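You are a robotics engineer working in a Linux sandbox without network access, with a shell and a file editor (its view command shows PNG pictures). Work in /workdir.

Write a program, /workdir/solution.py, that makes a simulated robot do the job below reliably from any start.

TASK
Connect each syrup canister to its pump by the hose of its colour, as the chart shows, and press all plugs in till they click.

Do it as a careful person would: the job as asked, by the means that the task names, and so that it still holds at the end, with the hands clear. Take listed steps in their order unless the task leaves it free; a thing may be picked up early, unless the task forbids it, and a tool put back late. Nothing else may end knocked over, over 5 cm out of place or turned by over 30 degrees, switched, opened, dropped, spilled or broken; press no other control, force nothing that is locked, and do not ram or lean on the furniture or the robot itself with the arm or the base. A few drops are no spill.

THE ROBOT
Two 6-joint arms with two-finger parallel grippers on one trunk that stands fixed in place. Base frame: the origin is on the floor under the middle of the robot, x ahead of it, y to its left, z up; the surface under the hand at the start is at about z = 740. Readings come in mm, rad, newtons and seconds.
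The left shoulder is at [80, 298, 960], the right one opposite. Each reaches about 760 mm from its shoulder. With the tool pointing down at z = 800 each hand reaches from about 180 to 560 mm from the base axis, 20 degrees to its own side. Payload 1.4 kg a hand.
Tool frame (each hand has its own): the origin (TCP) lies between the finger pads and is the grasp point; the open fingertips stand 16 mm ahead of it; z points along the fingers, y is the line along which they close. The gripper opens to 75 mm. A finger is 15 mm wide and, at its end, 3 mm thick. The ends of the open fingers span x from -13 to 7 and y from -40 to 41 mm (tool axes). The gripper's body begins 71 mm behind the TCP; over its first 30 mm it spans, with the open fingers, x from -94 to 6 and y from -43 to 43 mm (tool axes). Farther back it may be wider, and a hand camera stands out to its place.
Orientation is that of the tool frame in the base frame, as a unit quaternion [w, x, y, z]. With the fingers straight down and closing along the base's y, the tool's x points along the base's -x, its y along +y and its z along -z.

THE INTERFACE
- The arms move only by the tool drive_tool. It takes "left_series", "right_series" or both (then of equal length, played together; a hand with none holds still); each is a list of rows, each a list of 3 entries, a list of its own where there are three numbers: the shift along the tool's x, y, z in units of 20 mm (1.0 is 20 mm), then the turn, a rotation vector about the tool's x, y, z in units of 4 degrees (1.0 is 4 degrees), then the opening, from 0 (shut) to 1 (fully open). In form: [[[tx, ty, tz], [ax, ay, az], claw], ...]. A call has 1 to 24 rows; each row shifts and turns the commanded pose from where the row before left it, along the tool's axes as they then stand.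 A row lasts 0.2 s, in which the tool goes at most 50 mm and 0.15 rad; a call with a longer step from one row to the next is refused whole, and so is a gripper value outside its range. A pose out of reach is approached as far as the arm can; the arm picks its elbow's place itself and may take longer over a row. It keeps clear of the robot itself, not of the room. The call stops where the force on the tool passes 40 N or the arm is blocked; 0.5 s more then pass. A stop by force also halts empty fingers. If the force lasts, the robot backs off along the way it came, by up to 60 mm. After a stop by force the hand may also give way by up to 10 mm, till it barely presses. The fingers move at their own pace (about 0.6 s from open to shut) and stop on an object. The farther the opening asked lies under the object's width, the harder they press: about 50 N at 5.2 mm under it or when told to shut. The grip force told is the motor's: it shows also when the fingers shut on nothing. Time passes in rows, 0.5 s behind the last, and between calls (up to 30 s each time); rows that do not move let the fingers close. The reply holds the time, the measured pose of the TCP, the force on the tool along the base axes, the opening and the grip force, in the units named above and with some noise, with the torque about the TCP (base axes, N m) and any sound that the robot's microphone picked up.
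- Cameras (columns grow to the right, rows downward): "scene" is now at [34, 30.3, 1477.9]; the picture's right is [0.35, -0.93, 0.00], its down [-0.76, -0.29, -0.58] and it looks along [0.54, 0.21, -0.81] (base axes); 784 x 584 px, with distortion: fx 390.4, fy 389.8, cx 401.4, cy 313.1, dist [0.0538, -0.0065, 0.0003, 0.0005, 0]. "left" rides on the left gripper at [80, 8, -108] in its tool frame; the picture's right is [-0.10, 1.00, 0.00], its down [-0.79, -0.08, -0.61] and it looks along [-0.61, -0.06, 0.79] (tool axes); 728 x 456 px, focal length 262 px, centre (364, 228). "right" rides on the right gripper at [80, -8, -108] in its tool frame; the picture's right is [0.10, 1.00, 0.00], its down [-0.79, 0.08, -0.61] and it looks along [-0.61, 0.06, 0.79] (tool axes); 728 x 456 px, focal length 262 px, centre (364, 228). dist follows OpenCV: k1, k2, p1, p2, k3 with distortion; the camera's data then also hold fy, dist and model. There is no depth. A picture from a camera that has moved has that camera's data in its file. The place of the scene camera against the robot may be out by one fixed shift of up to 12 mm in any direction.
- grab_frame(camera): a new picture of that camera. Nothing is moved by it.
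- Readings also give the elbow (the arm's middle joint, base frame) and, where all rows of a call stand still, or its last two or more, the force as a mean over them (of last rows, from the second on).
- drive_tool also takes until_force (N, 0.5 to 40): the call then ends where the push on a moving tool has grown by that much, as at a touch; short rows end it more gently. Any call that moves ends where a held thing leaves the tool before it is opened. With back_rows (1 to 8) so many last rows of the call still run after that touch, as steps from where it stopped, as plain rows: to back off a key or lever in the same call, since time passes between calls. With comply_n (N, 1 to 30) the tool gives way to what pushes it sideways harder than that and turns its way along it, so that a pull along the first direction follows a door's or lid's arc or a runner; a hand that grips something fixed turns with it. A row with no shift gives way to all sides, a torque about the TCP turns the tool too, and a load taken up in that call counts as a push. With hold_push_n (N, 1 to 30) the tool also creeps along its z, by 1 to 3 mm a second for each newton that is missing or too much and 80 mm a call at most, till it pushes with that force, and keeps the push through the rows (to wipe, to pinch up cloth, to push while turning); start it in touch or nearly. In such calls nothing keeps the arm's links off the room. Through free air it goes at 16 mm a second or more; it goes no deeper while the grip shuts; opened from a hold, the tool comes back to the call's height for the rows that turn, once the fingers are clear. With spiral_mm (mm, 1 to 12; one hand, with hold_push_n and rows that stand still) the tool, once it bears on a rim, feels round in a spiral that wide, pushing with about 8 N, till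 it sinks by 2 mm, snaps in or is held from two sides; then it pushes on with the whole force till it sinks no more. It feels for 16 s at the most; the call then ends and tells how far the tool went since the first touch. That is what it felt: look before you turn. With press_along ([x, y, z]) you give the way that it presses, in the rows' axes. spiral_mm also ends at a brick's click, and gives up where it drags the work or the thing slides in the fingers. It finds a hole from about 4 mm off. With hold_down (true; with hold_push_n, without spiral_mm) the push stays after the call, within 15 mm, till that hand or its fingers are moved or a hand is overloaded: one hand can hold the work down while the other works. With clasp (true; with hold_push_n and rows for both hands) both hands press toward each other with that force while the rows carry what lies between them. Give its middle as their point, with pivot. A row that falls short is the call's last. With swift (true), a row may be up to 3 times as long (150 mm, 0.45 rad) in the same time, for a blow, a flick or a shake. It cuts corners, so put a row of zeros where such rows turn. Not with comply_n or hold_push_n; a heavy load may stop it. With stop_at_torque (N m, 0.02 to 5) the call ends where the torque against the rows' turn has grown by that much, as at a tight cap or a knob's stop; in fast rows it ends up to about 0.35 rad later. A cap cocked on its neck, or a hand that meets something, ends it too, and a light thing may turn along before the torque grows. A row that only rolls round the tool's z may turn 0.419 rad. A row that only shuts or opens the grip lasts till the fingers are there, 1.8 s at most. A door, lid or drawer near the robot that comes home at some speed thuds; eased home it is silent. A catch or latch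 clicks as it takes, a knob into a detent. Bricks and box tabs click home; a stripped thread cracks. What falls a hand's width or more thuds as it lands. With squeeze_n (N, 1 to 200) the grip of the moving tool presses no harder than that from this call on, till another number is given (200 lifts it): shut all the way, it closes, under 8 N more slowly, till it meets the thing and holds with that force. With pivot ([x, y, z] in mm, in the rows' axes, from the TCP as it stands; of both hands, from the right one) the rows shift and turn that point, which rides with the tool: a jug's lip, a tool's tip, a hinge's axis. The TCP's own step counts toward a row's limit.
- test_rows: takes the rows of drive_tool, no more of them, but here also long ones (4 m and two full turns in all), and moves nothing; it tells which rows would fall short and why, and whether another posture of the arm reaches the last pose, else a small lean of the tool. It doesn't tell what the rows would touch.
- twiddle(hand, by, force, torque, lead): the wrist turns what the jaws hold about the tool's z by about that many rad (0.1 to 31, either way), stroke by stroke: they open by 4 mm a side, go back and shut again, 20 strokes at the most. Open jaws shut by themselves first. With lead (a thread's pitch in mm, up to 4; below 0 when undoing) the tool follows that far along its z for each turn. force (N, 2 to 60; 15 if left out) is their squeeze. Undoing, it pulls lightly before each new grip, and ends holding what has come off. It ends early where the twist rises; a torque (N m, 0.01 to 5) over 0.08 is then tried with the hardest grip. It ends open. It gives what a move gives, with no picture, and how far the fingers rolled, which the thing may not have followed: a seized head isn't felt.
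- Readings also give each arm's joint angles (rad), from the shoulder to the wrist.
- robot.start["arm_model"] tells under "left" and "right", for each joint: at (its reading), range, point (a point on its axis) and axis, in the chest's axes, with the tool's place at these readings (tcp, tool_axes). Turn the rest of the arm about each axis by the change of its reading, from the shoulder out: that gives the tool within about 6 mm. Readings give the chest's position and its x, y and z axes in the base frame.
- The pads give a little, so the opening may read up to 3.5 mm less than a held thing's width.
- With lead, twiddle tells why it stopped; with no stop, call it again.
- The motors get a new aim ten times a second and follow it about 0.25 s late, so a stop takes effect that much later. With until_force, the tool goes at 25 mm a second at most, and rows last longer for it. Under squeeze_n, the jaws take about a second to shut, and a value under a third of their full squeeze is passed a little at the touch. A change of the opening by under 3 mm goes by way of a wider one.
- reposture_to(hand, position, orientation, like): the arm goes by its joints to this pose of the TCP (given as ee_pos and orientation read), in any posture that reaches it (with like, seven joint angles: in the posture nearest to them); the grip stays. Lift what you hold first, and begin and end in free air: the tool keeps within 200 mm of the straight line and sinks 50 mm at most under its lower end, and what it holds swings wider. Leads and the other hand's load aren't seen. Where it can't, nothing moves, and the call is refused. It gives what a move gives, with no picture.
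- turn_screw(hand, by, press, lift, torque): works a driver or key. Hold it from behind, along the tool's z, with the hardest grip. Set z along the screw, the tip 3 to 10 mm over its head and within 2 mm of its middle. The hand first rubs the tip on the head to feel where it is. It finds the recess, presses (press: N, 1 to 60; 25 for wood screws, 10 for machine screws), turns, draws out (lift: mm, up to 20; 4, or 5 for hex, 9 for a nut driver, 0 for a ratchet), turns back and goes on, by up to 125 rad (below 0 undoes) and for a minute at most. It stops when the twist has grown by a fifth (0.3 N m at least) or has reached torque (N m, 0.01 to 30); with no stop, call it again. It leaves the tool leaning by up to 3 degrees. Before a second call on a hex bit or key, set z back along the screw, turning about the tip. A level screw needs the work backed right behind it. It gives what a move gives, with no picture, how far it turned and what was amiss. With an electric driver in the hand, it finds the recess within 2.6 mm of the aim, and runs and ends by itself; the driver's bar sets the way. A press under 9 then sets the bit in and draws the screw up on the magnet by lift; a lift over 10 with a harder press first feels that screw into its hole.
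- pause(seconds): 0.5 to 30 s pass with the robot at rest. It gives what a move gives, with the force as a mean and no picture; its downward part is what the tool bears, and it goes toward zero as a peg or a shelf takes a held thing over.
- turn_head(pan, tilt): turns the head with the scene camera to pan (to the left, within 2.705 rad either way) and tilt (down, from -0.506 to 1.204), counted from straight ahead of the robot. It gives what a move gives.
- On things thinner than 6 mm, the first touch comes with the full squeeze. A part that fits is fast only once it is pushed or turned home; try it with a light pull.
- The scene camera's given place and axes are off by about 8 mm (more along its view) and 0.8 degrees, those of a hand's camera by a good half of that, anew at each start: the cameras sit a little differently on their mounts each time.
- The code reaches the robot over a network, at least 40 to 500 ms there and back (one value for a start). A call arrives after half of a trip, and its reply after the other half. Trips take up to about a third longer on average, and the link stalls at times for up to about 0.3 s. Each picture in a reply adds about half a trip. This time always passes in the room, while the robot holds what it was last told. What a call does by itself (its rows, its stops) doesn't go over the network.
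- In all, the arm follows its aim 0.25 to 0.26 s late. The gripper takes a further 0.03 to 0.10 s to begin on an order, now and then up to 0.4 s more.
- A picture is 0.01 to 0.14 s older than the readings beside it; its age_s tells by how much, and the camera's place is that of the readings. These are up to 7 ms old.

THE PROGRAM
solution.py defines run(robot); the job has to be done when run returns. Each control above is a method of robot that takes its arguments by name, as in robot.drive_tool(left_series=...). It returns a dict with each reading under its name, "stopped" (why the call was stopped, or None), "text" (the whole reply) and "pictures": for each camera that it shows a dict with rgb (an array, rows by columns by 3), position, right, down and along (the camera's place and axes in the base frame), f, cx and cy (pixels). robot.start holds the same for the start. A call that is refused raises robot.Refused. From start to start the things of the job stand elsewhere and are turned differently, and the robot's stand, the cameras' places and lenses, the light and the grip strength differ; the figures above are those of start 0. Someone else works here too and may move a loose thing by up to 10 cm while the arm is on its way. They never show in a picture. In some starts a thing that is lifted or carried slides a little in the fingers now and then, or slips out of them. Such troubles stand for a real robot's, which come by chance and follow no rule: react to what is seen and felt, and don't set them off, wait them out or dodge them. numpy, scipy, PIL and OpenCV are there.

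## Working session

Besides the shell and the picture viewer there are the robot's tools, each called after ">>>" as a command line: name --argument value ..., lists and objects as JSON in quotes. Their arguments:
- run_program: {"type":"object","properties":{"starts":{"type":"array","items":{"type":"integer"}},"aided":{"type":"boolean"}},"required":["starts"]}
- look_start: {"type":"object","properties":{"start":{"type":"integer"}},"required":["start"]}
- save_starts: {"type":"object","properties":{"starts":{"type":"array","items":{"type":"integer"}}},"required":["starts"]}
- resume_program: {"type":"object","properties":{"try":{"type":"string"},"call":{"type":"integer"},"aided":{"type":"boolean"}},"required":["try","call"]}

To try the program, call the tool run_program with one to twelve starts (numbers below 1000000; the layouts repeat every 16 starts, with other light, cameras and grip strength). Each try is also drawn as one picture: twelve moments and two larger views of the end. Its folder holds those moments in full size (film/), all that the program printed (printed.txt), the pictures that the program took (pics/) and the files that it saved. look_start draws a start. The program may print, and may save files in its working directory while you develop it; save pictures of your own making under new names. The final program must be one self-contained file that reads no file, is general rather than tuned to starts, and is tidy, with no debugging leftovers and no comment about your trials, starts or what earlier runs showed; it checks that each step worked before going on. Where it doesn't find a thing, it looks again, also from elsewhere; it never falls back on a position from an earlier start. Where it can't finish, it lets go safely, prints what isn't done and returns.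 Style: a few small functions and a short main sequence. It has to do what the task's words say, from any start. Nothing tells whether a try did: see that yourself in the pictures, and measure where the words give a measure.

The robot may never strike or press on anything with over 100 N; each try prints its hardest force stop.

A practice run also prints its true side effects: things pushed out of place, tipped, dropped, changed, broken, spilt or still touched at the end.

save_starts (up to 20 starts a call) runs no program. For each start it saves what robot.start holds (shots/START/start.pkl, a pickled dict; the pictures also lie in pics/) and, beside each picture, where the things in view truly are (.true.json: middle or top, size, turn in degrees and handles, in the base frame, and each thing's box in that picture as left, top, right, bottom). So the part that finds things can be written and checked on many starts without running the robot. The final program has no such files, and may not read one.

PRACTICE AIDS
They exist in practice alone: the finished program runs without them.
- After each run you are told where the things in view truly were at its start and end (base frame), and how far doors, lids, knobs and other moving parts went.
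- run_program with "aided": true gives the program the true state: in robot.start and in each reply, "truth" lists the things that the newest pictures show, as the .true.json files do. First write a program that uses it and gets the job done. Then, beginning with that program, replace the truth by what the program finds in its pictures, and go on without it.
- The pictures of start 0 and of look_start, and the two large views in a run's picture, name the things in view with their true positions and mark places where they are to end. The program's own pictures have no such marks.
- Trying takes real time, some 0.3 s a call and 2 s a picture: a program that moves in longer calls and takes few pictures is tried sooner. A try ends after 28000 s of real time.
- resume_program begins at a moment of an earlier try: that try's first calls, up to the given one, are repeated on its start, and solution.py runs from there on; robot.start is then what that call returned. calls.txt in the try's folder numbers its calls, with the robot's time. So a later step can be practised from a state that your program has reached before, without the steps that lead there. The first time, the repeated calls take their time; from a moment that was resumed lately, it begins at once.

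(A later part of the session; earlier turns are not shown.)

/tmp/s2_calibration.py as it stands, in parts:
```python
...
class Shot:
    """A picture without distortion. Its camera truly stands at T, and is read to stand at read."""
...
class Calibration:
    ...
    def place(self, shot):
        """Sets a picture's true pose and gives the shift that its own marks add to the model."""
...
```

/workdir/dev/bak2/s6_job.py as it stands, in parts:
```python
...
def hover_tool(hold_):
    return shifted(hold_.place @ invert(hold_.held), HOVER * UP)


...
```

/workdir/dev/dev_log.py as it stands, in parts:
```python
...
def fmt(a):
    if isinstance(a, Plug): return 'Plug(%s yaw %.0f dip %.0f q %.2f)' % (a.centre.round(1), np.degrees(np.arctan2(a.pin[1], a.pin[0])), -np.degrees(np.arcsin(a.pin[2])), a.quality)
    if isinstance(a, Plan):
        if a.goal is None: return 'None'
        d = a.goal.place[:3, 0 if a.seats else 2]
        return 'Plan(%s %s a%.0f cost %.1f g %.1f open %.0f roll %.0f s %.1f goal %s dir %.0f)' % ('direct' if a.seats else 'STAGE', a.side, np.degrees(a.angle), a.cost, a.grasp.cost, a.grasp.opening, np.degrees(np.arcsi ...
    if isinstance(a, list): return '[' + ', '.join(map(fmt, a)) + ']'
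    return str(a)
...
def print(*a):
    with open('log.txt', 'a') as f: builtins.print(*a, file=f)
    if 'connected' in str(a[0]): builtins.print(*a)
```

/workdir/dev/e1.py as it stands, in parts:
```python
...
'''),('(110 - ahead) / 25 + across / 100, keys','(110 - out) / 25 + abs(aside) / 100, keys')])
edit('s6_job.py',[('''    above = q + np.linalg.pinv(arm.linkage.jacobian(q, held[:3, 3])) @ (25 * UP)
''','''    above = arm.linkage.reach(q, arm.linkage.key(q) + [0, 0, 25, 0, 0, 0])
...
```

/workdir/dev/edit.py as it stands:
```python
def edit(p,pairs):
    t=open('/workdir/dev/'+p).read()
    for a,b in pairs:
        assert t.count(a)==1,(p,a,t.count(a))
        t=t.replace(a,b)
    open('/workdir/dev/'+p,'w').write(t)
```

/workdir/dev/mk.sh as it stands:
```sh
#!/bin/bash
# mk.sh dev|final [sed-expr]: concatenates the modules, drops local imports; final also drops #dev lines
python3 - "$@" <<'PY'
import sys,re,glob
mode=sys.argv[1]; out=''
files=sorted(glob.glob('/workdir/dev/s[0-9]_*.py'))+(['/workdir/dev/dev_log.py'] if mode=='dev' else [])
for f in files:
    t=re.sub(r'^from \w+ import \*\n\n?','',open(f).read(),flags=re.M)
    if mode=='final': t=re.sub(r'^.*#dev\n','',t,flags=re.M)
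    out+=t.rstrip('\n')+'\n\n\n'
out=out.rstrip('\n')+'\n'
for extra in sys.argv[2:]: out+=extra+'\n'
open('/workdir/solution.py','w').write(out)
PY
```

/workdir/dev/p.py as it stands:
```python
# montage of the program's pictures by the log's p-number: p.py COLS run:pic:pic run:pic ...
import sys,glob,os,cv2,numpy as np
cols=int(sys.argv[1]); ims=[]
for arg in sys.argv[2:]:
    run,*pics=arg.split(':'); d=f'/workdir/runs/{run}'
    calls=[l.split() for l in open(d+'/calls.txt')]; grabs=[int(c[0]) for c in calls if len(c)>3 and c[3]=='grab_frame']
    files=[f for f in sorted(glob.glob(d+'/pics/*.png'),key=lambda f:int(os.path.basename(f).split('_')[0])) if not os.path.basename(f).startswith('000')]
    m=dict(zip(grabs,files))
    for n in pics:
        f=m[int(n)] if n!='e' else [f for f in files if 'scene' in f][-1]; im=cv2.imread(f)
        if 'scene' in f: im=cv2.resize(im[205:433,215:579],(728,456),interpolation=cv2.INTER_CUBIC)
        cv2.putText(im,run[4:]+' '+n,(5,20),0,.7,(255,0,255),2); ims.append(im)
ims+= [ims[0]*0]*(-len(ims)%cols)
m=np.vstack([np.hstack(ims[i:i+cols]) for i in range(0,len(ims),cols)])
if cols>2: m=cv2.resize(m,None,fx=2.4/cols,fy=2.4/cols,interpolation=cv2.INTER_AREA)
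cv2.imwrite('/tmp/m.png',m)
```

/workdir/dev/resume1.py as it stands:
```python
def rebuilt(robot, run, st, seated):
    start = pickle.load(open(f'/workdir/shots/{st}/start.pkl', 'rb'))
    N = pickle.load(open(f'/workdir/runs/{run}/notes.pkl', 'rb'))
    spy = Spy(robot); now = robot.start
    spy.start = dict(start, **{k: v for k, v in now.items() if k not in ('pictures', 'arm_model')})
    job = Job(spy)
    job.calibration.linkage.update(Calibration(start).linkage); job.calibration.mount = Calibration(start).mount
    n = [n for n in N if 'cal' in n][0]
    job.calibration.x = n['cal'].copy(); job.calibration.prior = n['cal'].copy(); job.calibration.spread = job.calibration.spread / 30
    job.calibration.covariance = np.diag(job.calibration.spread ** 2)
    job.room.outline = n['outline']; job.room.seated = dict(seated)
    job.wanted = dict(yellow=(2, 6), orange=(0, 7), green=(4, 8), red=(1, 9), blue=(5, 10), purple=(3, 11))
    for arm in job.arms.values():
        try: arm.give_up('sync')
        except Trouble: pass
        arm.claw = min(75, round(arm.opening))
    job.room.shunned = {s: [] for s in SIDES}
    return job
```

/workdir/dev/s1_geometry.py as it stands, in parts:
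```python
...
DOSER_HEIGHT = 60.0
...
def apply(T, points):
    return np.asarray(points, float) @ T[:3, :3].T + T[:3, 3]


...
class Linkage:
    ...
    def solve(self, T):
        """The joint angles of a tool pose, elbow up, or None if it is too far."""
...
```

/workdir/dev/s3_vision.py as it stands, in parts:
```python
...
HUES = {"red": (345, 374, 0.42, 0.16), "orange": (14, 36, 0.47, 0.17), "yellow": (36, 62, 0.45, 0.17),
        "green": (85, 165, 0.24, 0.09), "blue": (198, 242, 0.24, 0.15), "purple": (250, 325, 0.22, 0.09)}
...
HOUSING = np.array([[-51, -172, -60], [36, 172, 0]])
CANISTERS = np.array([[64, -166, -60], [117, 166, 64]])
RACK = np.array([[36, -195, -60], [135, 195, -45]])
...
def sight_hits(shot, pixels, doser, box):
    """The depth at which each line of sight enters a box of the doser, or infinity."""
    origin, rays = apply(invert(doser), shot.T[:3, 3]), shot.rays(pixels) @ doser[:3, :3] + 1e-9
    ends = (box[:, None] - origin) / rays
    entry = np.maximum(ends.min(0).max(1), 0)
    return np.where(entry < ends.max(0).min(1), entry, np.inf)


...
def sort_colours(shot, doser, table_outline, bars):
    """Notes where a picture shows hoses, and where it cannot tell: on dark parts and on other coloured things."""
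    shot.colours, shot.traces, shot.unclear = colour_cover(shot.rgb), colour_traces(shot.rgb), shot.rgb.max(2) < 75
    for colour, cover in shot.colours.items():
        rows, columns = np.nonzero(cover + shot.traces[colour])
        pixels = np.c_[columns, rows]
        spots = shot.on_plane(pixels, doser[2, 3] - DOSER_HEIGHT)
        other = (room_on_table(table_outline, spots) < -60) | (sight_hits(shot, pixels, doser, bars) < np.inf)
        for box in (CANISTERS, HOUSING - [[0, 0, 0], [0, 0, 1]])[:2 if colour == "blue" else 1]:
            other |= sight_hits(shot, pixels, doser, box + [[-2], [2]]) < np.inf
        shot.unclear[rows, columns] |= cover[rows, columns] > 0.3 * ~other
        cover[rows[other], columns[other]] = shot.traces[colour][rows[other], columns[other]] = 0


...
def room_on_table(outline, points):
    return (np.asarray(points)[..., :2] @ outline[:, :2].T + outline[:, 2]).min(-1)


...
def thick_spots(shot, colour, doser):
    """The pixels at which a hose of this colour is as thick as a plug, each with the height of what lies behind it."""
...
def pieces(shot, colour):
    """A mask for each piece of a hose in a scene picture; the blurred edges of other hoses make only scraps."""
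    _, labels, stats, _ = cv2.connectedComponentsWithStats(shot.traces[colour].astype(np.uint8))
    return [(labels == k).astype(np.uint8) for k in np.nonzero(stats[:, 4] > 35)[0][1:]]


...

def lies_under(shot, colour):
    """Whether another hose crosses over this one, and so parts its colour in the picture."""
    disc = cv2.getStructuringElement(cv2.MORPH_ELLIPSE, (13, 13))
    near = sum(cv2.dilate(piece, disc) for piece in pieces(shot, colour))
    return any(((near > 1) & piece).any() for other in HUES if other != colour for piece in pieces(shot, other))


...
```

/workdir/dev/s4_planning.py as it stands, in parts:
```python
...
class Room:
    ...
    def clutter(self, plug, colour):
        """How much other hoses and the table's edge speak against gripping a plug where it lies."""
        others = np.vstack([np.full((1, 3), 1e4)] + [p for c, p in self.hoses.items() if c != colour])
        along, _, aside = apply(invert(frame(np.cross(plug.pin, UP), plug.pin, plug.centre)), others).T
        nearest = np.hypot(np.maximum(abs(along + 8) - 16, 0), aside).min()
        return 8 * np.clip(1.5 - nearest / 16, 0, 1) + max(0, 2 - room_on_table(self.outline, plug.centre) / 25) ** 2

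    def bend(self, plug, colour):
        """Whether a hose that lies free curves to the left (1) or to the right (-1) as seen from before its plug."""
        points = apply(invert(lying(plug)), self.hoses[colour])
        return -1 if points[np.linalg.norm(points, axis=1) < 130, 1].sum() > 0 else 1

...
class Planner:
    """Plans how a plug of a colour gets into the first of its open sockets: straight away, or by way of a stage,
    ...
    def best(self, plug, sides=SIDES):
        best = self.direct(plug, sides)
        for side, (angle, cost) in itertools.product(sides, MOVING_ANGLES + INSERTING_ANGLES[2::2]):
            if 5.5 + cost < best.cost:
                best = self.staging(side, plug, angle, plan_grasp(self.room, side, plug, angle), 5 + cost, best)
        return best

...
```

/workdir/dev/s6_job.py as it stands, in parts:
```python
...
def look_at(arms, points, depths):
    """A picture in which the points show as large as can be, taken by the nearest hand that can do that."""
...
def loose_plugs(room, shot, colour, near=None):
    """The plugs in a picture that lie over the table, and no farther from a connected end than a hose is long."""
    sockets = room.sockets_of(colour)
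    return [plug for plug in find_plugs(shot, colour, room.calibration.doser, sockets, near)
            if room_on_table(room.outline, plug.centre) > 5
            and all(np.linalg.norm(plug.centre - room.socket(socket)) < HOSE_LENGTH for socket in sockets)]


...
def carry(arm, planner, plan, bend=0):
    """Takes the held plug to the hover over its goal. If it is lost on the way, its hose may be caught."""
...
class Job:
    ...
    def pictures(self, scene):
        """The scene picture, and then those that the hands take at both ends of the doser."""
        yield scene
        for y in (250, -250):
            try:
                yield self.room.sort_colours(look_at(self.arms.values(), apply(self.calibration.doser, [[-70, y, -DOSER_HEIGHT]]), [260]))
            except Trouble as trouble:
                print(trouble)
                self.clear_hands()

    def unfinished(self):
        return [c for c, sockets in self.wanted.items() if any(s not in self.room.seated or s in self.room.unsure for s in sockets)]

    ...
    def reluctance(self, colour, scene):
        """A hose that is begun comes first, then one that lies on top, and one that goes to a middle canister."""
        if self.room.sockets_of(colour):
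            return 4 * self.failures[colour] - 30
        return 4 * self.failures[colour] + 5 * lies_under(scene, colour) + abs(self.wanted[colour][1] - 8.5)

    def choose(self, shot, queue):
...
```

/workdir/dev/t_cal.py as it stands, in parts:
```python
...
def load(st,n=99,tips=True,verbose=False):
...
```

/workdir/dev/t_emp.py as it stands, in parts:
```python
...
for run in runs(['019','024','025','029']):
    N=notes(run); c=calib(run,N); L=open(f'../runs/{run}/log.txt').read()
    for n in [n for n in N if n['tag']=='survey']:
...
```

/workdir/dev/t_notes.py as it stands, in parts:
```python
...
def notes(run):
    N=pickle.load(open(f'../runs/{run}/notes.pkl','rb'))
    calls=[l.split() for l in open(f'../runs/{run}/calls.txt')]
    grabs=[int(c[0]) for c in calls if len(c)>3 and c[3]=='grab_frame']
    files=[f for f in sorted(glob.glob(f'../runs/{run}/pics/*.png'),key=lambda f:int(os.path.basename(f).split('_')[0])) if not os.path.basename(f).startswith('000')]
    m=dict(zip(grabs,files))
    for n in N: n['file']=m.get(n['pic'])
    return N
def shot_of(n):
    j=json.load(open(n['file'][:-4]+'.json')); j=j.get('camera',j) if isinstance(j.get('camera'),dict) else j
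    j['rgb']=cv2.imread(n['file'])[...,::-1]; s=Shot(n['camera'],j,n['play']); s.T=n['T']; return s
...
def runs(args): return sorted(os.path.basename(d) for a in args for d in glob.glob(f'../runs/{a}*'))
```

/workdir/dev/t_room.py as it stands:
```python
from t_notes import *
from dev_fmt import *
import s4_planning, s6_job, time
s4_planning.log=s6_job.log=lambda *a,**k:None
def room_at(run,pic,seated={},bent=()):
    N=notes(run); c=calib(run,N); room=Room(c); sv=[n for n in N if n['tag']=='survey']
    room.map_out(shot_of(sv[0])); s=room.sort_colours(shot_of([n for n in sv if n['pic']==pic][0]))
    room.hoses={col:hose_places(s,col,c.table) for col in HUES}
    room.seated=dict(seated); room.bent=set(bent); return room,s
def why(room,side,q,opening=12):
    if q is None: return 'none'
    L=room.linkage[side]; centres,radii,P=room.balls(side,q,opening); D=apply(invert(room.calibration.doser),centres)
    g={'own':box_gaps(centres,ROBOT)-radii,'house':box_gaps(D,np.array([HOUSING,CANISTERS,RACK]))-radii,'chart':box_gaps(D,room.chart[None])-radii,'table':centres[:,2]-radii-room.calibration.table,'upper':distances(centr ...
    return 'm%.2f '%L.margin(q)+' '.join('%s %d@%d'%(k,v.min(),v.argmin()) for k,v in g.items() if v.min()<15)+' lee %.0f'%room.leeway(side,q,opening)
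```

View /tmp/m.png

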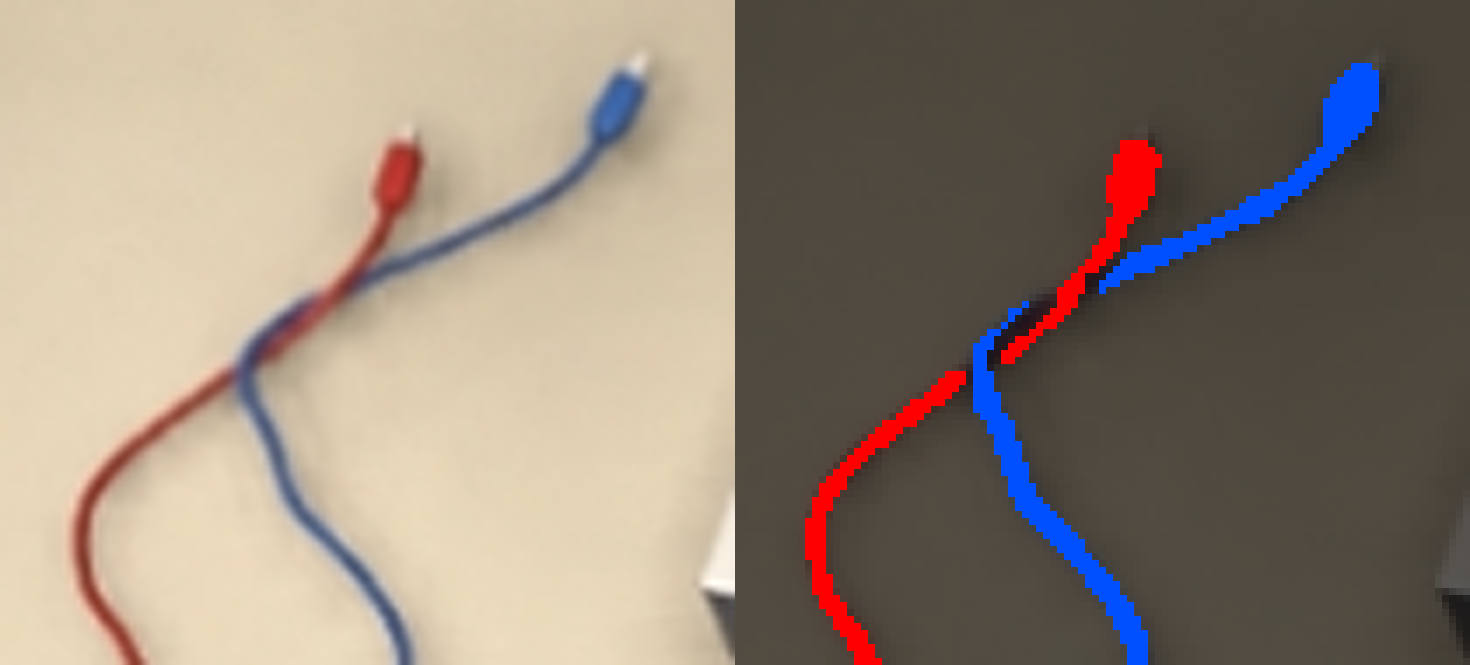

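```bash
cd /workdir/dev; sed -n 186,235p ../runs/031_start34/log.txt | cut -c1-200 | grep -v "press\|probe"; python3 p.py 2 031_start34:265:287 ; cat > t_b34b.py <<'E'
from t_room import *
run='031_start34'
room,s=room_at(run,287,{2:'yellow',6:'yellow',0:'orange',7:'orange',4:'green',8:'green',3:'purple',11:'purple',1:'red'})
print({k:lies_under(s,k) for k in HUES})
E
python3 t_b34b.py
```

```text
  597 c261 p255 SEATED yellow 6
  606 c265 p265 survey {0: 'orange', 7: 'orange', 4: 'green', 8: 'green', 3: 'purple', 11: 'purple', 2: 'yellow', 6: 'yellow'} set()
  606 c265 p265 candidate red Plug([208.9 446.5 747.3] yaw -178 dip 1 q 0.85) Plan(direct left a55 cost 0.6 g 0.4 open 22 roll -0 s 0.2 goal [382. 214.] dir 1) 0.0 2.1
  606 c265 p265 candidate red Plug([498.  487.2 747.4] yaw 9 dip -1 q 0.84) Plan(STAGE left a-75 cost 5.8 g 0.0 open 22 roll 0 s 0.0 goal [246. 247.] dir -111) 6.3 3.0
  606 c265 p265 candidate blue Plug([285.6 398.7 747.3] yaw -166 dip 1 q 0.85) Plan(direct left a55 cost 0.5 g 0.5 open 22 roll 0 s 0.0 goal [388. -10.] dir 1) 0.0 3.0
  606 c265 p265 candidate blue Plug([548.3 421.4 747.3] yaw -4 dip -0 q 0.85) Plan(STAGE left a-75 cost 5.6 g 0.0 open 22 roll -0 s 0.0 goal [246. 247.] dir -111) 0.0 2.0
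  606 c265 p265 CHOSEN red 1 Plan(direct left a55 cost 0.6 g 0.4 open 22 roll -0 s 0.2 goal [382. 214.] dir 1)
  621 c267 p267 side view Plug([208.6 444.5 747.3] yaw -173 dip 0 q 0.88) Plug([208.4 445.1 747.4] yaw -175 dip -1 q 0.87)
  621 c267 p267 revised Plan(direct left a55 cost 0.9 g 0.7 open 22 roll 0 s 0.2 goal [382. 214.] dir 1)
  625 c269 p269 top view Plug([208.2 445.8 748. ] yaw -176 dip -2 q 0.87)
  625 c269 p269 revised Plan(direct left a55 cost 1.0 g 0.8 open 22 roll 0 s 0.2 goal [382. 214.] dir 1)
  625 c269 p269 landing 1 [-147.   57.  225.] 15.1
  632 c273 p269 down [ 0.16 -0.3   0.91]
  634 c274 p269 shut 12.0 [-0.03 -0.47  1.37]
  636 c275 p269 landing 1 [-147.   57.  225.] 15.0
  646 c278 p278 hover [1] [ 0.19 -0.16  0.5 ] 0.75
          !! drive_tool None ['heard: snap']
  655 c283 p278 SEATED red 1
  663 c287 p287 survey {0: 'orange', 7: 'orange', 4: 'green', 8: 'green', 3: 'purple', 11: 'purple', 2: 'yellow', 6: 'yellow', 1: 'red'} set()
  663 c287 p287 candidate red Plug([255.8 422.8 747.2] yaw 135 dip 0 q 0.90) Plan(direct left a60 cost 3.0 g 0.4 open 26 roll -0 s 2.1 goal [476. 105.] dir 11) 8.0 0
  663 c287 p287 CHOSEN red 9 Plan(direct left a60 cost 3.0 g 0.4 open 26 roll -0 s 2.1 goal [476. 105.] dir 11)
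  670 c289 p289 side view Plug([250.6 414.6 747.4] yaw 141 dip 2 q 0.88) Plug([250.1 415.7 747.5] yaw 137 dip 1 q 0.89)
  670 c289 p289 revised Plan(direct left a60 cost 3.1 g 0.5 open 26 roll -0 s 2.1 goal [476. 105.] dir 11)
  673 c291 p291 top view Plug([253.4 418.9 752.5] yaw 139 dip 4 q 0.88)
  673 c291 p291 revised Plan(direct left a60 cost 2.7 g 0.2 open 22 roll 13 s 2.1 goal [476. 105.] dir 11)
  678 c294 p294 top view Plug([252.6 417.  749. ] yaw 143 dip 10 q 0.83)
  678 c294 p294 revised Plan(direct left a60 cost 2.6 g 0.0 open 22 roll 0 s 2.1 goal [476. 105.] dir 11)
  678 c294 p294 landing -1 [-166.  244.  104.] 18.2
  686 c300 p294 down [1.77 0.6  0.17]
  688 c301 p294 shut 12.5 [ 1.27  0.07 -0.11]
  689 c302 p294 landing -1 [-175.  237.  104.] 14.9
  695 c304 p304 hover [10  9] [-0.33 -0.62 -0.58] 0.25
  734 c323 p304 STRAIGHTEN [8.74 3.37 7.07]
{'red': True, 'orange': True, 'yellow': False, 'green': False, 'blue': True, 'purple': False}
```

View /tmp/m.png

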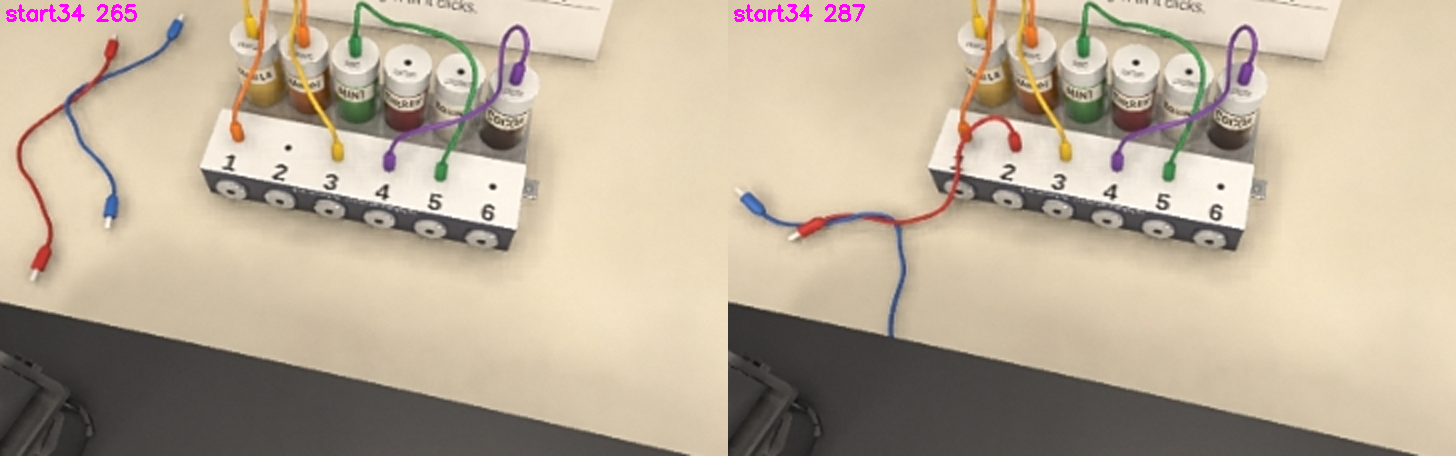

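```bash
cd /workdir/dev; cat > e60.py <<'E'
from edit import edit
edit('s3_vision.py',[
('''        other = (room_on_table(table_outline, spots) < -60) | (sight_hits(shot, pixels, doser, bars) < np.inf)
        for box in (CANISTERS, HOUSING - [[0, 0, 0], [0, 0, 1]])[:2 if colour == "blue" else 1]:
            other |= sight_hits(shot, pixels, doser, box + [[-2], [2]]) < np.inf
''','''        on_bars, on_canisters, on_housing, on_top = (sight_hits(shot, pixels, doser, box) < np.inf for box in
                                                     (bars, CANISTERS + [[-2], [2]], HOUSING + [[-2], [2]], HOUSING_TOP))
        other = (room_on_table(table_outline, spots) < -60) | on_bars | on_canisters | (on_housing & ~on_top & (colour == "blue"))
'''),
('''CANISTERS = np.array''','''HOUSING_TOP = np.array([[-48, -169, -1], [33, 169, 0]])
CANISTERS = np.array'''),
('''def lies_under(shot, colour):
    """Whether another hose crosses over this one, and so parts its colour in the picture."""
    disc = cv2.getStructuringElement(cv2.MORPH_ELLIPSE, (13, 13))
    near = sum(cv2.dilate(piece, disc) for piece in pieces(shot, colour))
    return any(((near > 1) & piece).any() for other in HUES if other != colour for piece in pieces(shot, other))
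''','''def burden(shot, colour, other):
    """How another hose lies on this one, and so parts its colour in the picture: 0 if it does not, and else from 1,
    with its end, to 3, with its middle."""
    disc, nothing = cv2.getStructuringElement(cv2.MORPH_ELLIPSE, (13, 13)), np.zeros(shot.rgb.shape[:2])
    gaps = sum((cv2.dilate(piece, disc) for piece in pieces(shot, colour)), nothing) > 1
    points = np.argwhere(sum(pieces(shot, other), nothing))
    crossing = gaps[tuple(points.T)]
    if other == colour or not crossing.any():
        return 0
    outward = np.linalg.norm(points - points.mean(0), axis=1)
    return 3 - 2 * outward[crossing].mean() / outward.max()
'''),
])
E
python3 e60.py; cat > t_bur.py <<'E'
from t_room import *
for run in runs(['016','019','024','025','029','031']):
    N=notes(run); sv=[n for n in N if n['tag']=='survey']
    room,s=room_at(run,sv[0]['pic']); c=room.calibration
    print(run,{(k,o):round(burden(s,k,o),1) for k in HUES for o in HUES if burden(s,k,o)})
    log=[l for l in open(f'../runs/{run}/log.txt') if ' survey ' in l]
    for n,l in zip(sv,log):
        seated=eval(l[l.index('{'):l.index('}')+1]); cnt=Counter(seated.values())
        begun=[k for k in cnt if cnt[k]==1]
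        if begun:
            s=room.sort_colours(shot_of(n))
            b={(k,o):round(burden(s,k,o),1) for k in begun for o in HUES if cnt[o]==0 and burden(s,k,o)}
            if b: print('     begun',n['pic'],b)
E
time python3 t_bur.py
```

```text
016_start11 {('purple', 'green'): 2.4}Traceback (most recent call last):
  File "/workdir/dev/t_bur.py", line 6, in <module>
    log=[l for l in open(f'../runs/{run}/log.txt') if ' survey ' in l]
                    ~~~~^^^^^^^^^^^^^^^^^^^^^^^^^^
FileNotFoundError: [Errno 2] No such file or directory: '../runs/016_start11/log.txt'

real	0m2.745s
user	0m2.847s
sys	0m0.172s
```

```bash
cd /workdir/dev; sed -i "s#log=\[l for l in open(f'../runs/{run}/log.txt') if#log=[l for l in open(f'../runs/{run}/'+('log.txt' if os.path.exists(f'../runs/{run}/log.txt') else 'printed.txt')) if#" t_bur.py; time python3 t_bur.py
```

```text
016_start11 {('purple', 'green'): 2.4}
016_start13 {('blue', 'yellow'): 2.4}
     begun 80 {('green', 'purple'): 1.1}
     begun 406 {('orange', 'blue'): 1.5}
016_start14 {('red', 'blue'): 2.3}
016_start4 {('blue', 'yellow'): 2.2}
016_start6 {('orange', 'purple'): 2.2, ('blue', 'yellow'): 2.8, ('purple', 'orange'): 1.2}
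016_start9 {}
     begun 202 {('red', 'yellow'): 1.9, ('red', 'blue'): 1.1}
019_start0 {('purple', 'orange'): 2.4}
     begun 234 {('orange', 'blue'): 1.5}
019_start1 {('yellow', 'blue'): 2.3, ('purple', 'orange'): 2.2}
     begun 71 {('red', 'blue'): 2.3}
019_start13 {('blue', 'yellow'): 2.4}
019_start15 {}
019_start2 {('red', 'blue'): 2.1, ('green', 'purple'): 2.0, ('blue', 'red'): 1.7}
019_start6 {('orange', 'purple'): 2.2, ('blue', 'yellow'): 2.8, ('purple', 'orange'): 1.2}
     begun 243 {('orange', 'blue'): 1.2}
024_start18 {('red', 'blue'): 2.1, ('green', 'purple'): 1.9, ('blue', 'red'): 1.7}
024_start19 {('orange', 'purple'): 2.2}
     begun 69 {('red', 'blue'): 1.0}
     begun 127 {('purple', 'green'): 1.5}
024_start21 {('green', 'purple'): 1.9, ('purple', 'green'): 1.4}
024_start23 {('purple', 'green'): 2.4}
024_start24 {('purple', 'green'): 2.2}
024_start26 {('yellow', 'blue'): 2.2, ('blue', 'yellow'): 2.2}
     begun 196 {('red', 'yellow'): 2.1}
025_start21 {('green', 'purple'): 2.0}
025_start25 {}
     begun 307 {('orange', 'blue'): 1.0}
025_start37 {('green', 'purple'): 2.0}
     begun 248 {('orange', 'blue'): 1.0}
     begun 392 {('orange', 'blue'): 1.3}
     begun 399 {('orange', 'blue'): 1.3}
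029_start41 {}
     begun 78 {('red', 'blue'): 1.9}
     begun 583 {('yellow', 'blue'): 1.1}
029_start53 {('green', 'purple'): 1.9, ('purple', 'green'): 1.4}
029_start57 {}
029_start69 {('green', 'purple'): 1.9, ('purple', 'green'): 1.4}
031_start34 {('red', 'blue'): 2.1, ('green', 'purple'): 2.0, ('blue', 'red'): 1.8}
     begun 287 {('red', 'blue'): 2.9}
031_start73 {}
031_start85 {('green', 'purple'): 2.0}
031_start89 {}
real	1m52.354s
user	1m54.334s
sys	0m3.733s
```

```bash
cd /workdir/dev; python3 p.py 3 016_start9:202 019_start1:71 024_start26:196 029_start41:78 016_start13:406 019_start0:234 024_start19:127 025_start37:392 024_start26:$(grep -m1 ' survey ' ../runs/024_start26/log.txt ../runs/024_start26/printed.txt 2>/dev/null | head -1 | sed 's/.* p\([0-9]*\) survey.*/\1/')
```

```text
(no output)
```

View /tmp/m.png

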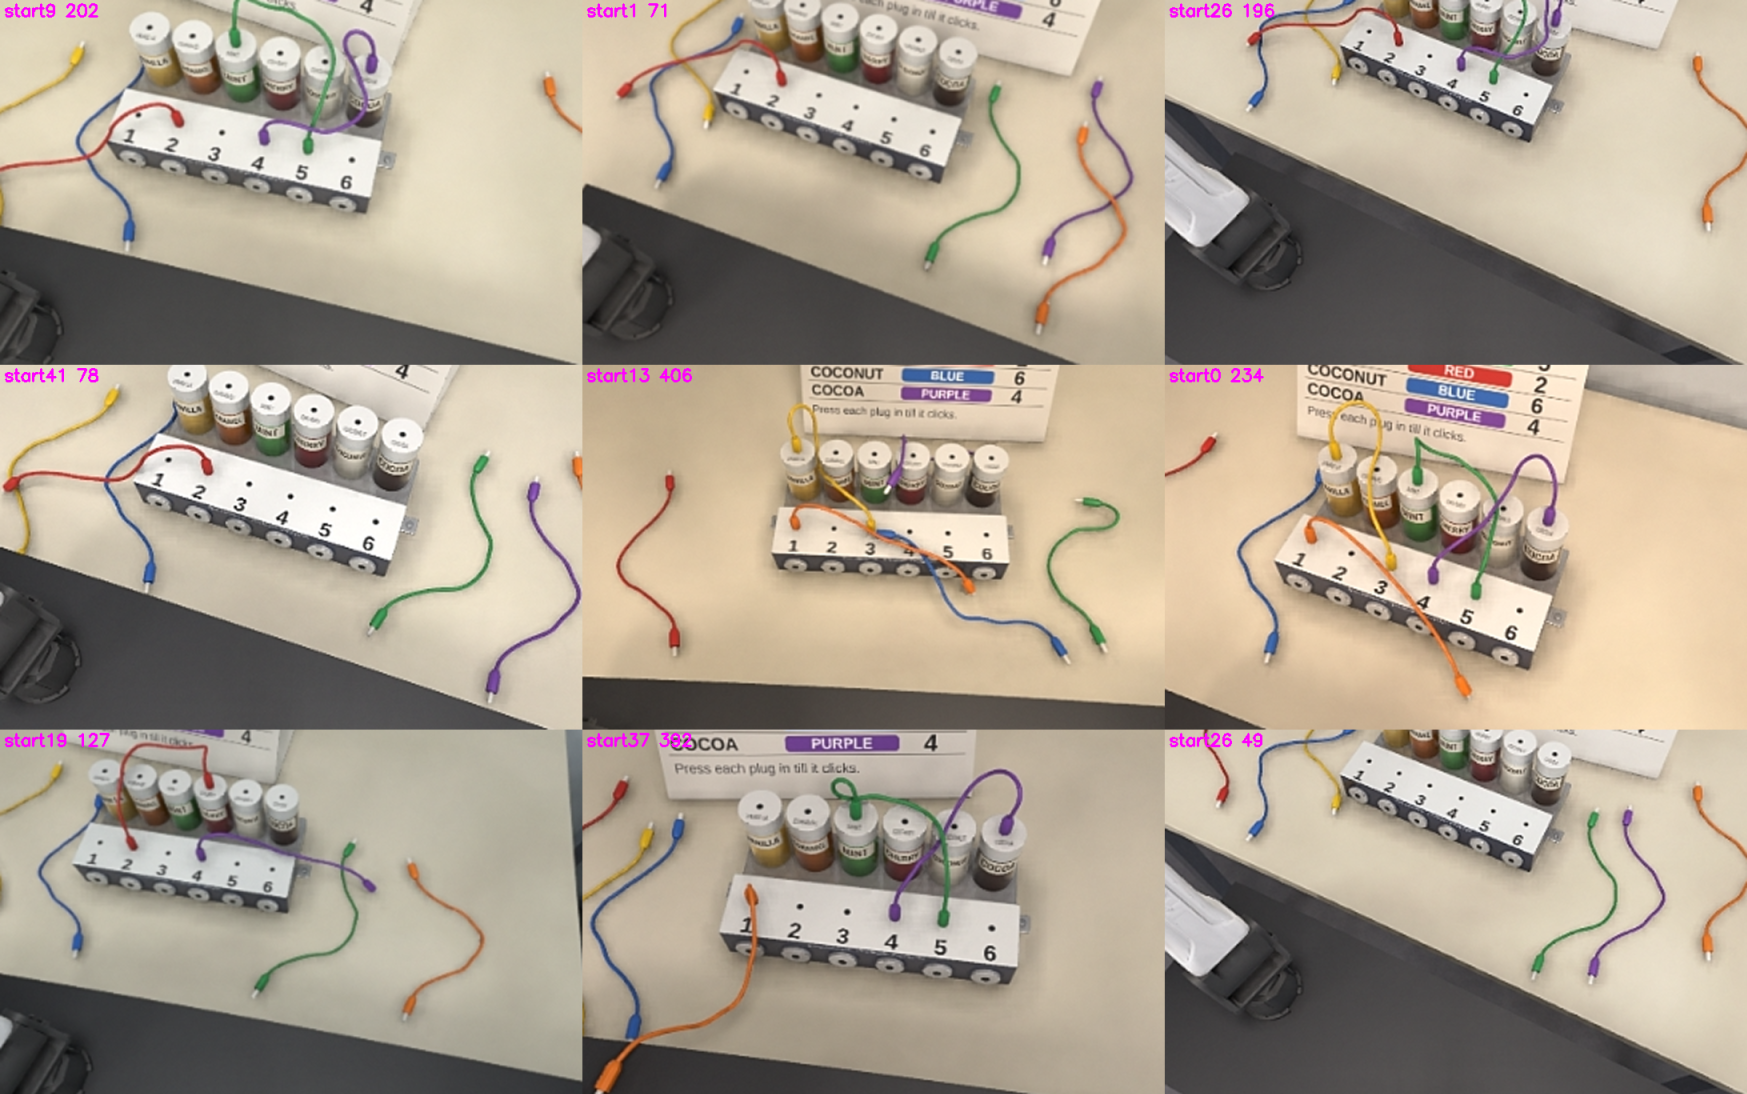

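```bash
cd /workdir/dev; cat > e61.py <<'E'
from edit import edit
edit('s3_vision.py',[
('''        other = (room_on_table(table_outline, spots) < -60) | on_bars | on_canisters | (on_housing & ~on_top & (colour == "blue"))
        shot.unclear[rows, columns] |= cover[rows, columns] > 0.3 * ~other
''','''        like_housing = on_housing & ~(on_top & (cover[rows, columns] > 0)) & (colour == "blue")
        other = (room_on_table(table_outline, spots) < -60) | on_bars | on_canisters | like_housing
        shot.unclear[rows, columns] |= cover[rows, columns] > 0.3 * ~other
'''),
('''def burden(shot, colour, other):''','''def burden(shot, colour, other, doser):'''),
('''    points = np.argwhere(sum(pieces(shot, other), nothing))
    crossing = gaps[tuple(points.T)]
    if other == colour or not crossing.any():
        return 0
    outward = np.linalg.norm(points - points.mean(0), axis=1)
    return 3 - 2 * outward[crossing].mean() / outward.max()
''','''    pixels = np.argwhere(sum(pieces(shot, other), nothing))[:, ::-1]
    crossing = gaps[pixels[:, 1], pixels[:, 0]] & (sight_hits(shot, pixels, doser, HOUSING + [[-25], [25]]) == np.inf)
    if other == colour or not crossing.any():
        return 0
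    along = pixels @ np.linalg.eigh(np.cov(pixels.T))[1][:, 1]
    return 3 - 4 * abs((along[crossing].mean() - along.min()) / np.ptp(along) - 0.5)
'''),
])
E
python3 e61.py; sed -i 's/burden(s,k,o)/burden(s,k,o,c.doser)/g' t_bur.py; time python3 t_bur.py
```

```text
016_start11 {('purple', 'green'): 2.5}
016_start13 {('blue', 'yellow'): 2.4}
     begun 80 {('green', 'purple'): 1.1}
016_start14 {('red', 'blue'): 2.4}
016_start4 {('blue', 'yellow'): 2.3}
016_start6 {('orange', 'purple'): 2.6, ('blue', 'yellow'): 1.9, ('purple', 'orange'): 1.2}
016_start9 {}
     begun 202 {('red', 'yellow'): 1.9, ('red', 'blue'): 1.1}
019_start0 {('purple', 'orange'): 2.5}
019_start1 {('yellow', 'blue'): 2.5, ('purple', 'orange'): 2.3}
     begun 71 {('red', 'blue'): 2.7}
019_start13 {('blue', 'yellow'): 2.4}
019_start15 {}
019_start2 {('red', 'blue'): 2.7, ('green', 'purple'): 2.1, ('blue', 'red'): 1.8}
019_start6 {('orange', 'purple'): 2.5, ('blue', 'yellow'): 1.9, ('purple', 'orange'): 1.3}
024_start18 {('red', 'blue'): 2.7, ('green', 'purple'): 2.1, ('blue', 'red'): 1.8}
024_start19 {('orange', 'purple'): 2.8}
     begun 127 {('purple', 'green'): 1.6}
024_start21 {('green', 'purple'): 2.5, ('purple', 'green'): 1.3}
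024_start23 {('purple', 'green'): 2.6}
024_start24 {('purple', 'green'): 2.0}
024_start26 {('yellow', 'blue'): 2.2, ('blue', 'yellow'): 2.7}
     begun 196 {('red', 'yellow'): 2.3}
025_start21 {('green', 'purple'): 2.6}
025_start25 {}
025_start37 {('green', 'purple'): 2.6}
029_start41 {}
     begun 583 {('yellow', 'blue'): 1.1}
029_start53 {('green', 'purple'): 2.4, ('purple', 'green'): 1.3}
029_start57 {}
029_start69 {('green', 'purple'): 2.5, ('purple', 'green'): 1.3}
031_start34 {('red', 'blue'): 2.7, ('green', 'purple'): 2.2, ('blue', 'red'): 1.8}
     begun 287 {('red', 'blue'): 1.8}
031_start73 {}
031_start85 {('green', 'purple'): 2.6}
031_start89 {}
real	1m51.224s
user	1m53.796s
sys	0m3.598s
```

```bash
cd /workdir/dev; cat > e62.py <<'E'
from edit import edit
edit('s6_job.py',[
('''        return 4 * self.failures[colour] + 5 * lies_under(scene, colour) + abs(self.wanted[colour][1] - 8.5)
''','''        heaviest = max(burden(scene, colour, other, self.calibration.doser) for other in self.unfinished())
        return 4 * self.failures[colour] + 3.5 * heaviest + abs(self.wanted[colour][1] - 8.5)
'''),
('''        for y in (250, -250):
            try:
                yield self.room.sort_colours(look_at(self.arms.values(), apply(self.calibration.doser, [[-70, y, -DOSER_HEIGHT]]), [260]))
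''','''        for x, y in ((-70, 250), (-70, -250), (90, 240), (90, -240)):
            try:
                yield self.room.sort_colours(look_at(self.arms.values(), apply(self.calibration.doser, [[x, y, -DOSER_HEIGHT]]), [260]))
'''),
])
E
python3 e62.py; cat > t_b34c.py <<'E'
from t_room import *
run='031_start34'
seated={2:'yellow',6:'yellow',0:'orange',7:'orange',4:'green',8:'green',3:'purple',11:'purple',1:'red',9:'red'}
room,s=room_at(run,336,seated); c=room.calibration
calls=[l.split() for l in open(f'../runs/{run}/calls.txt')]; grabs=[int(x[0]) for x in calls if len(x)>3 and x[3]=='grab_frame']
files=[f for f in sorted(glob.glob(f'../runs/{run}/pics/*.png'),key=lambda f:int(os.path.basename(f).split('_')[0])) if not os.path.basename(f).startswith('000')]
m=dict(zip(grabs,files))
f=m[338]; j=json.load(open(f[:-4]+'.json')); j=j.get('camera',j) if isinstance(j.get('camera'),dict) else j
j['rgb']=cv2.imread(f)[...,::-1]; sh=Shot('left',j); c.place(sh); room.sort_colours(sh); pl=Planner(room,'blue',[5,10])
for shot in (s,sh):
    print(shot.camera,thick_spots(shot,'blue',c.doser))
    for plug in loose_plugs(room,shot,'blue'):
        t=time.time(); plan=pl.best(plug); print(fmt(plug),fmt(plan),room.clutter(plug,'blue'),time.time()-t)
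        if plan.cost<np.inf:
            print('carry',pl.carry(plan,room.linkage[plan.side].solve(hover_tool(plan.grasp)),room.bend(plug,'blue')) is not None)
E
python3 t_b34c.py
```

```text
scene [(array([351.25, 283.25]), 800.2645730244541)]
Plug([352.4 221.9 807.1] yaw -166 dip 2 q 0.84) Plan(STAGE left a105 cost 7.2 g 1.6 open 22 roll 0 s 0.0 goal [279. -52.] dir 114) 0.0 2.706284284591675
carry True
left [(array([136.25, 224.75]), 800.2645735941003)]
Plug([350.4 218.5 807.4] yaw 170 dip 5 q 0.86) Plan(STAGE left a105 cost 6.6 g 1.0 open 22 roll 0 s 0.0 goal [279. -52.] dir 114) 0.0 0.3154263496398926
carry True
```

```bash
cd /workdir/dev; cat res.sh; ./res.sh 031_start34 336 blue 8; tail -30 ../solution.py
```

```text
#!/bin/bash
# res.sh RUN PIC COLOURS STEPS [MISSES WATCH]
cd /workdir/dev; S=$(grep " p$2 survey" ../runs/$1/log.txt | head -1 | sed 's/.*survey //; s/} .*/}/')
./mk.sh dev "MOST_STEPS=$4" "RUN='$1'; SEATED=$S; ONLY='$3'.split(','); MISSES=${5:-0}; WATCH=${6:-0}"; cat resume1.py resume2.py >> ../solution.py; echo $S
{0: 'orange', 7: 'orange', 4: 'green', 8: 'green', 3: 'purple', 11: 'purple', 2: 'yellow', 6: 'yellow', 1: 'red', 9: 'red'}
    n = [n for n in N if 'cal' in n][0]
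    job.calibration.x = n['cal'].copy(); job.calibration.prior = n['cal'].copy(); job.calibration.spread = job.calibration.spread / 30
    job.calibration.covariance = np.diag(job.calibration.spread ** 2)
    job.room.outline = n['outline']; job.room.seated = dict(seated)
    job.wanted = dict(yellow=(2, 6), orange=(0, 7), green=(4, 8), red=(1, 9), blue=(5, 10), purple=(3, 11))
    for arm in job.arms.values():
        try: arm.give_up('sync')
        except Trouble: pass
        arm.claw = min(75, round(arm.opening))
    job.room.shunned = {s: [] for s in SIDES}
    return job

def run(robot):
    job = rebuilt(robot, RUN, int(RUN.split('start')[1]) % 16, SEATED)
    def learn(shot):
        job.calibration.match(shot); job.calibration.place(shot); return True
    job.calibration.learn = learn
    outline = job.room.outline; job.room.map_out(job.scene()); job.room.outline = outline
    job.wanted = {c: job.wanted[c] for c in ONLY}
    log('chart', cal=job.calibration.x.copy(), outline=outline)
    if MISSES: job.misses[ONLY[0]] = 3
    job.connect_all(); job.clear_hands(); job.report()
_follow = Arm.follow
def follow(self, path, pace=40.0):
    if WATCH and pace == 28 and path:
        z = [self.linkage.tool(q)[2, 3] for q in path]; top = [i for i in range(len(z)) if z[i] > max(z) - 8]
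        for a, b in zip([0, top[0], top[-1]], [top[0], top[-1], len(path) - 1]):
            _follow(self, path[a:b + 1], pace); self.robot.grab_frame(camera='scene'); log('watch', self.tool[:3, 3])
    else: _follow(self, path, pace)
Arm.follow = follow
```

>>> resume_program --try "031_start34" --call 336

```text
start 34: the program ran to its end; ended at 979 s after 77 calls; force stops 0; side effects: none; picture: runs/032_start34/film.png
truly, at the start (base frame, mm): yellow hose middle [465.0, 328.0, 743.0]; yellow hose plug middle [318.0, 324.0, 746.0], turned -104.0 degrees; orange hose middle [407.0, -321.0, 743.0]; orange hose plug middle [259.0, -332.0, 746.0], turned -70.0 degrees; orange hose plug middle [527.0, -235.0, 746.0], turned -70.0 degrees; green hose middle [454.0, -183.0, 743.0]; green hose plug middle [325.0, -110.0, 746.0], turned -105.0 degrees; green hose plug middle [602.0, -181.0, 746.0], turned -104.0 degrees; red hose middle [380.0, 489.0, 744.0]; red hose plug middle [237.0, 440.0, 746.0], turned -88.0 degrees; red hose plug middle [531.0, 474.0, 748.0], turned -72.0 degrees; blue hose middle [443.0, 447.0, 745.0]; blue hose plug middle [312.0, 389.0, 747.0], turned -78.0 degrees; blue hose plug middle [579.0, 407.0, 746.0], turned -94.0 degrees; purple hose middle [530.0, -187.0, 749.0]; purple hose plug middle [381.0, -151.0, 752.0], turned -89.0 degrees
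truly, at the end (base frame, mm): yellow hose middle [484.0, 212.0, 886.0]; yellow hose plug middle [405.0, 148.0, 808.0], turned -59.0 degrees; yellow hose plug middle [495.0, 260.0, 873.0], turned -171.0 degrees; orange hose middle [494.0, 239.0, 888.0]; orange hose plug middle [405.0, 260.0, 808.0], turned -46.0 degrees; orange hose plug middle [495.0, 204.0, 873.0], turned 19.0 degrees; green hose middle [483.0, 73.0, 889.0]; green hose plug middle [405.0, 36.0, 808.0], turned -68.0 degrees; green hose plug middle [495.0, 148.0, 873.0], turned 23.0 degrees; red hose middle [472.0, 157.0, 893.0]; red hose plug middle [405.0, 204.0, 808.0], turned -65.0 degrees; red hose plug middle [495.0, 92.0, 873.0], turned 123.0 degrees; blue hose middle [449.0, 227.0, 866.0]; blue hose plug middle [372.0, 212.0, 809.0], turned 88.0 degrees; blue hose plug middle [459.0, 289.0, 780.0], turned -120.0 degrees; purple hose middle [467.0, 19.0, 879.0]
not connected: blue
```

```bash
cd /workdir; ls runs | tail -3; cut -c1-230 runs/032_start34/log.txt | head -60; cat runs/032_start34/printed.txt | head -20
```

```text
031_start85
031_start89
032_start34
  758 c3 p3 chart
  758 c4 p4 survey {0: 'orange', 7: 'orange', 4: 'green', 8: 'green', 3: 'purple', 11: 'purple', 2: 'yellow', 6: 'yellow', 1: 'red', 9: 'red'} set()
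  758 c4 p4 candidate blue Plug([347.8 219.3 814.6] yaw -173 dip 36 q 0.84) Plan(direct left a55 cost 0.0 g 0.0 open 40 roll -0 s 0.0 goal [388. -10.] dir 2) 8.0 3.0
  758 c4 p4 CHOSEN blue 5 Plan(direct left a55 cost 0.0 g 0.0 open 40 roll -0 s 0.0 goal [388. -10.] dir 2)
  766 c6 p6 side view None Plug([347.7 221.1 811.3] yaw -173 dip 24 q 0.42)
no blue plug lies where one was expected
  773 c9 p9 survey {0: 'orange', 7: 'orange', 4: 'green', 8: 'green', 3: 'purple', 11: 'purple', 2: 'yellow', 6: 'yellow', 1: 'red', 9: 'red'} set()
  812 c22 p20 candidate blue Plug([435.4 280.4 758.3] yaw 74 dip 53 q 0.88) None 8.0 2.0
  812 c22 p20 candidate blue Plug([ 440.4 -186.2  752.9] yaw 156 dip 30 q 0.67) Plan(direct right a55 cost 0.0 g 0.0 open 40 roll -0 s 0.0 goal [388. -10.] dir 2) 0.0 3.0
  812 c22 p20 CHOSEN blue 5 Plan(direct right a55 cost 0.0 g 0.0 open 40 roll -0 s 0.0 goal [388. -10.] dir 2)
  822 c24 p24 side view None Plug([ 440.4 -185.8  752.8] yaw 159 dip 29 q -0.02)
no blue plug lies where one was expected
  831 c27 p27 survey {0: 'orange', 7: 'orange', 4: 'green', 8: 'green', 3: 'purple', 11: 'purple', 2: 'yellow', 6: 'yellow', 1: 'red', 9: 'red'} set()
  869 c40 p38 candidate blue Plug([435.9 279.5 754.9] yaw 79 dip 37 q 0.86) None 8.0 2.0
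  869 c40 p38 candidate blue Plug([ 457.7 -216.9  752.7] yaw -26 dip -28 q 0.67) Plan(STAGE right a-90 cost 5.6 g 0.0 open 22 roll -0 s 0.0 goal [280. -82.] dir 137) 0.0 3.0
  869 c40 p38 CHOSEN blue 5 Plan(STAGE right a-90 cost 5.6 g 0.0 open 22 roll -0 s 0.0 goal [280. -82.] dir 137)
  881 c43 p43 side view None Plug([ 458.2 -216.8  753. ] yaw -28 dip -30 q 0.02)
no blue plug lies where one was expected
  889 c46 p46 survey {0: 'orange', 7: 'orange', 4: 'green', 8: 'green', 3: 'purple', 11: 'purple', 2: 'yellow', 6: 'yellow', 1: 'red', 9: 'red'} set()
  889 c46 p46 DRAG blue None None
neither the blue hose nor a plug of it is seen within reach
  889 c47 p47 survey {0: 'orange', 7: 'orange', 4: 'green', 8: 'green', 3: 'purple', 11: 'purple', 2: 'yellow', 6: 'yellow', 1: 'red', 9: 'red'} set()
  889 c47 p47 candidate blue Plug([352.3 221.8 807.1] yaw -166 dip 2 q 0.84) Plan(STAGE left a105 cost 7.2 g 1.6 open 22 roll 0 s 0.0 goal [279. -52.] dir 114) 0.0 3.0
  889 c47 p47 CHOSEN blue 5 Plan(STAGE left a105 cost 7.2 g 1.6 open 22 roll 0 s 0.0 goal [279. -52.] dir 114)
  899 c50 p50 side view None Plug([350.3 219.6 808.6] yaw -173 dip 16 q 0.40)
no blue plug lies where one was expected
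  905 c53 p53 survey {0: 'orange', 7: 'orange', 4: 'green', 8: 'green', 3: 'purple', 11: 'purple', 2: 'yellow', 6: 'yellow', 1: 'red', 9: 'red'} set()
  942 c65 p63 candidate blue Plug([435.3 281.2 758.2] yaw 75 dip 52 q 0.87) None 8.0 2.0
  942 c65 p63 candidate blue Plug([ 455.7 -210.5  751. ] yaw -39 dip -18 q 0.68) Plan(STAGE right a-90 cost 5.6 g 0.0 open 22 roll 0 s 0.0 goal [280. -82.] dir 137) 0.0 3.0
  942 c65 p63 CHOSEN blue 5 Plan(STAGE right a-90 cost 5.6 g 0.0 open 22 roll 0 s 0.0 goal [280. -82.] dir 137)
  954 c68 p68 side view None Plug([ 457.  -210.2  751.2] yaw -38 dip -19 q -0.00)
no blue plug lies where one was expected
  962 c71 p71 survey {0: 'orange', 7: 'orange', 4: 'green', 8: 'green', 3: 'purple', 11: 'purple', 2: 'yellow', 6: 'yellow', 1: 'red', 9: 'red'} set()
  962 c71 p71 DRAG blue None None
neither the blue hose nor a plug of it is seen within reach
  962 c72 p72 survey {0: 'orange', 7: 'orange', 4: 'green', 8: 'green', 3: 'purple', 11: 'purple', 2: 'yellow', 6: 'yellow', 1: 'red', 9: 'red'} set()
  962 c72 p72 candidate blue Plug([352.3 221.8 807.1] yaw -166 dip 2 q 0.84) Plan(STAGE left a105 cost 7.2 g 1.6 open 22 roll 0 s 0.0 goal [279. -52.] dir 114) 0.0 3.0
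  962 c72 p72 CHOSEN blue 5 Plan(STAGE left a105 cost 7.2 g 1.6 open 22 roll 0 s 0.0 goal [279. -52.] dir 114)
  972 c75 p75 side view None Plug([349.8 219.7 808.6] yaw -173 dip 16 q 0.41)
no blue plug lies where one was expected
not connected: blue
not connected: blue
```

```bash
cd /workdir/dev; head -12 ../runs/032_start34/calls.txt; ls ../runs/032_start34/pics | head -30; wc -l ../runs/032_start34/calls.txt
```

```text
1 1.6 s drive_tool
2 5.5 s drive_tool
3 7.2 s drive_tool
4 11.8 s drive_tool
5 12.2 s grab_frame
6 19.3 s drive_tool
7 19.7 s grab_frame
8 24.2 s drive_tool
9 24.7 s grab_frame
10 30.7 s drive_tool
11 31.1 s grab_frame
12 34.2 s drive_tool
385_scene.json
385_scene.png
388_scene.json
388_scene.png
389_scene.json
389_scene.png
391_left.json
391_left.png
394_scene.json
394_scene.png
397_left.json
397_left.png
401_right.json
401_right.png
405_left.json
405_left.png
410_right.json
410_right.png
413_scene.json
413_scene.png
415_left.json
415_left.png
420_right.json
420_right.png
424_left.json
424_left.png
430_right.json
430_right.png
433_scene.json
433_scene.png
413 ../runs/032_start34/calls.txt
```

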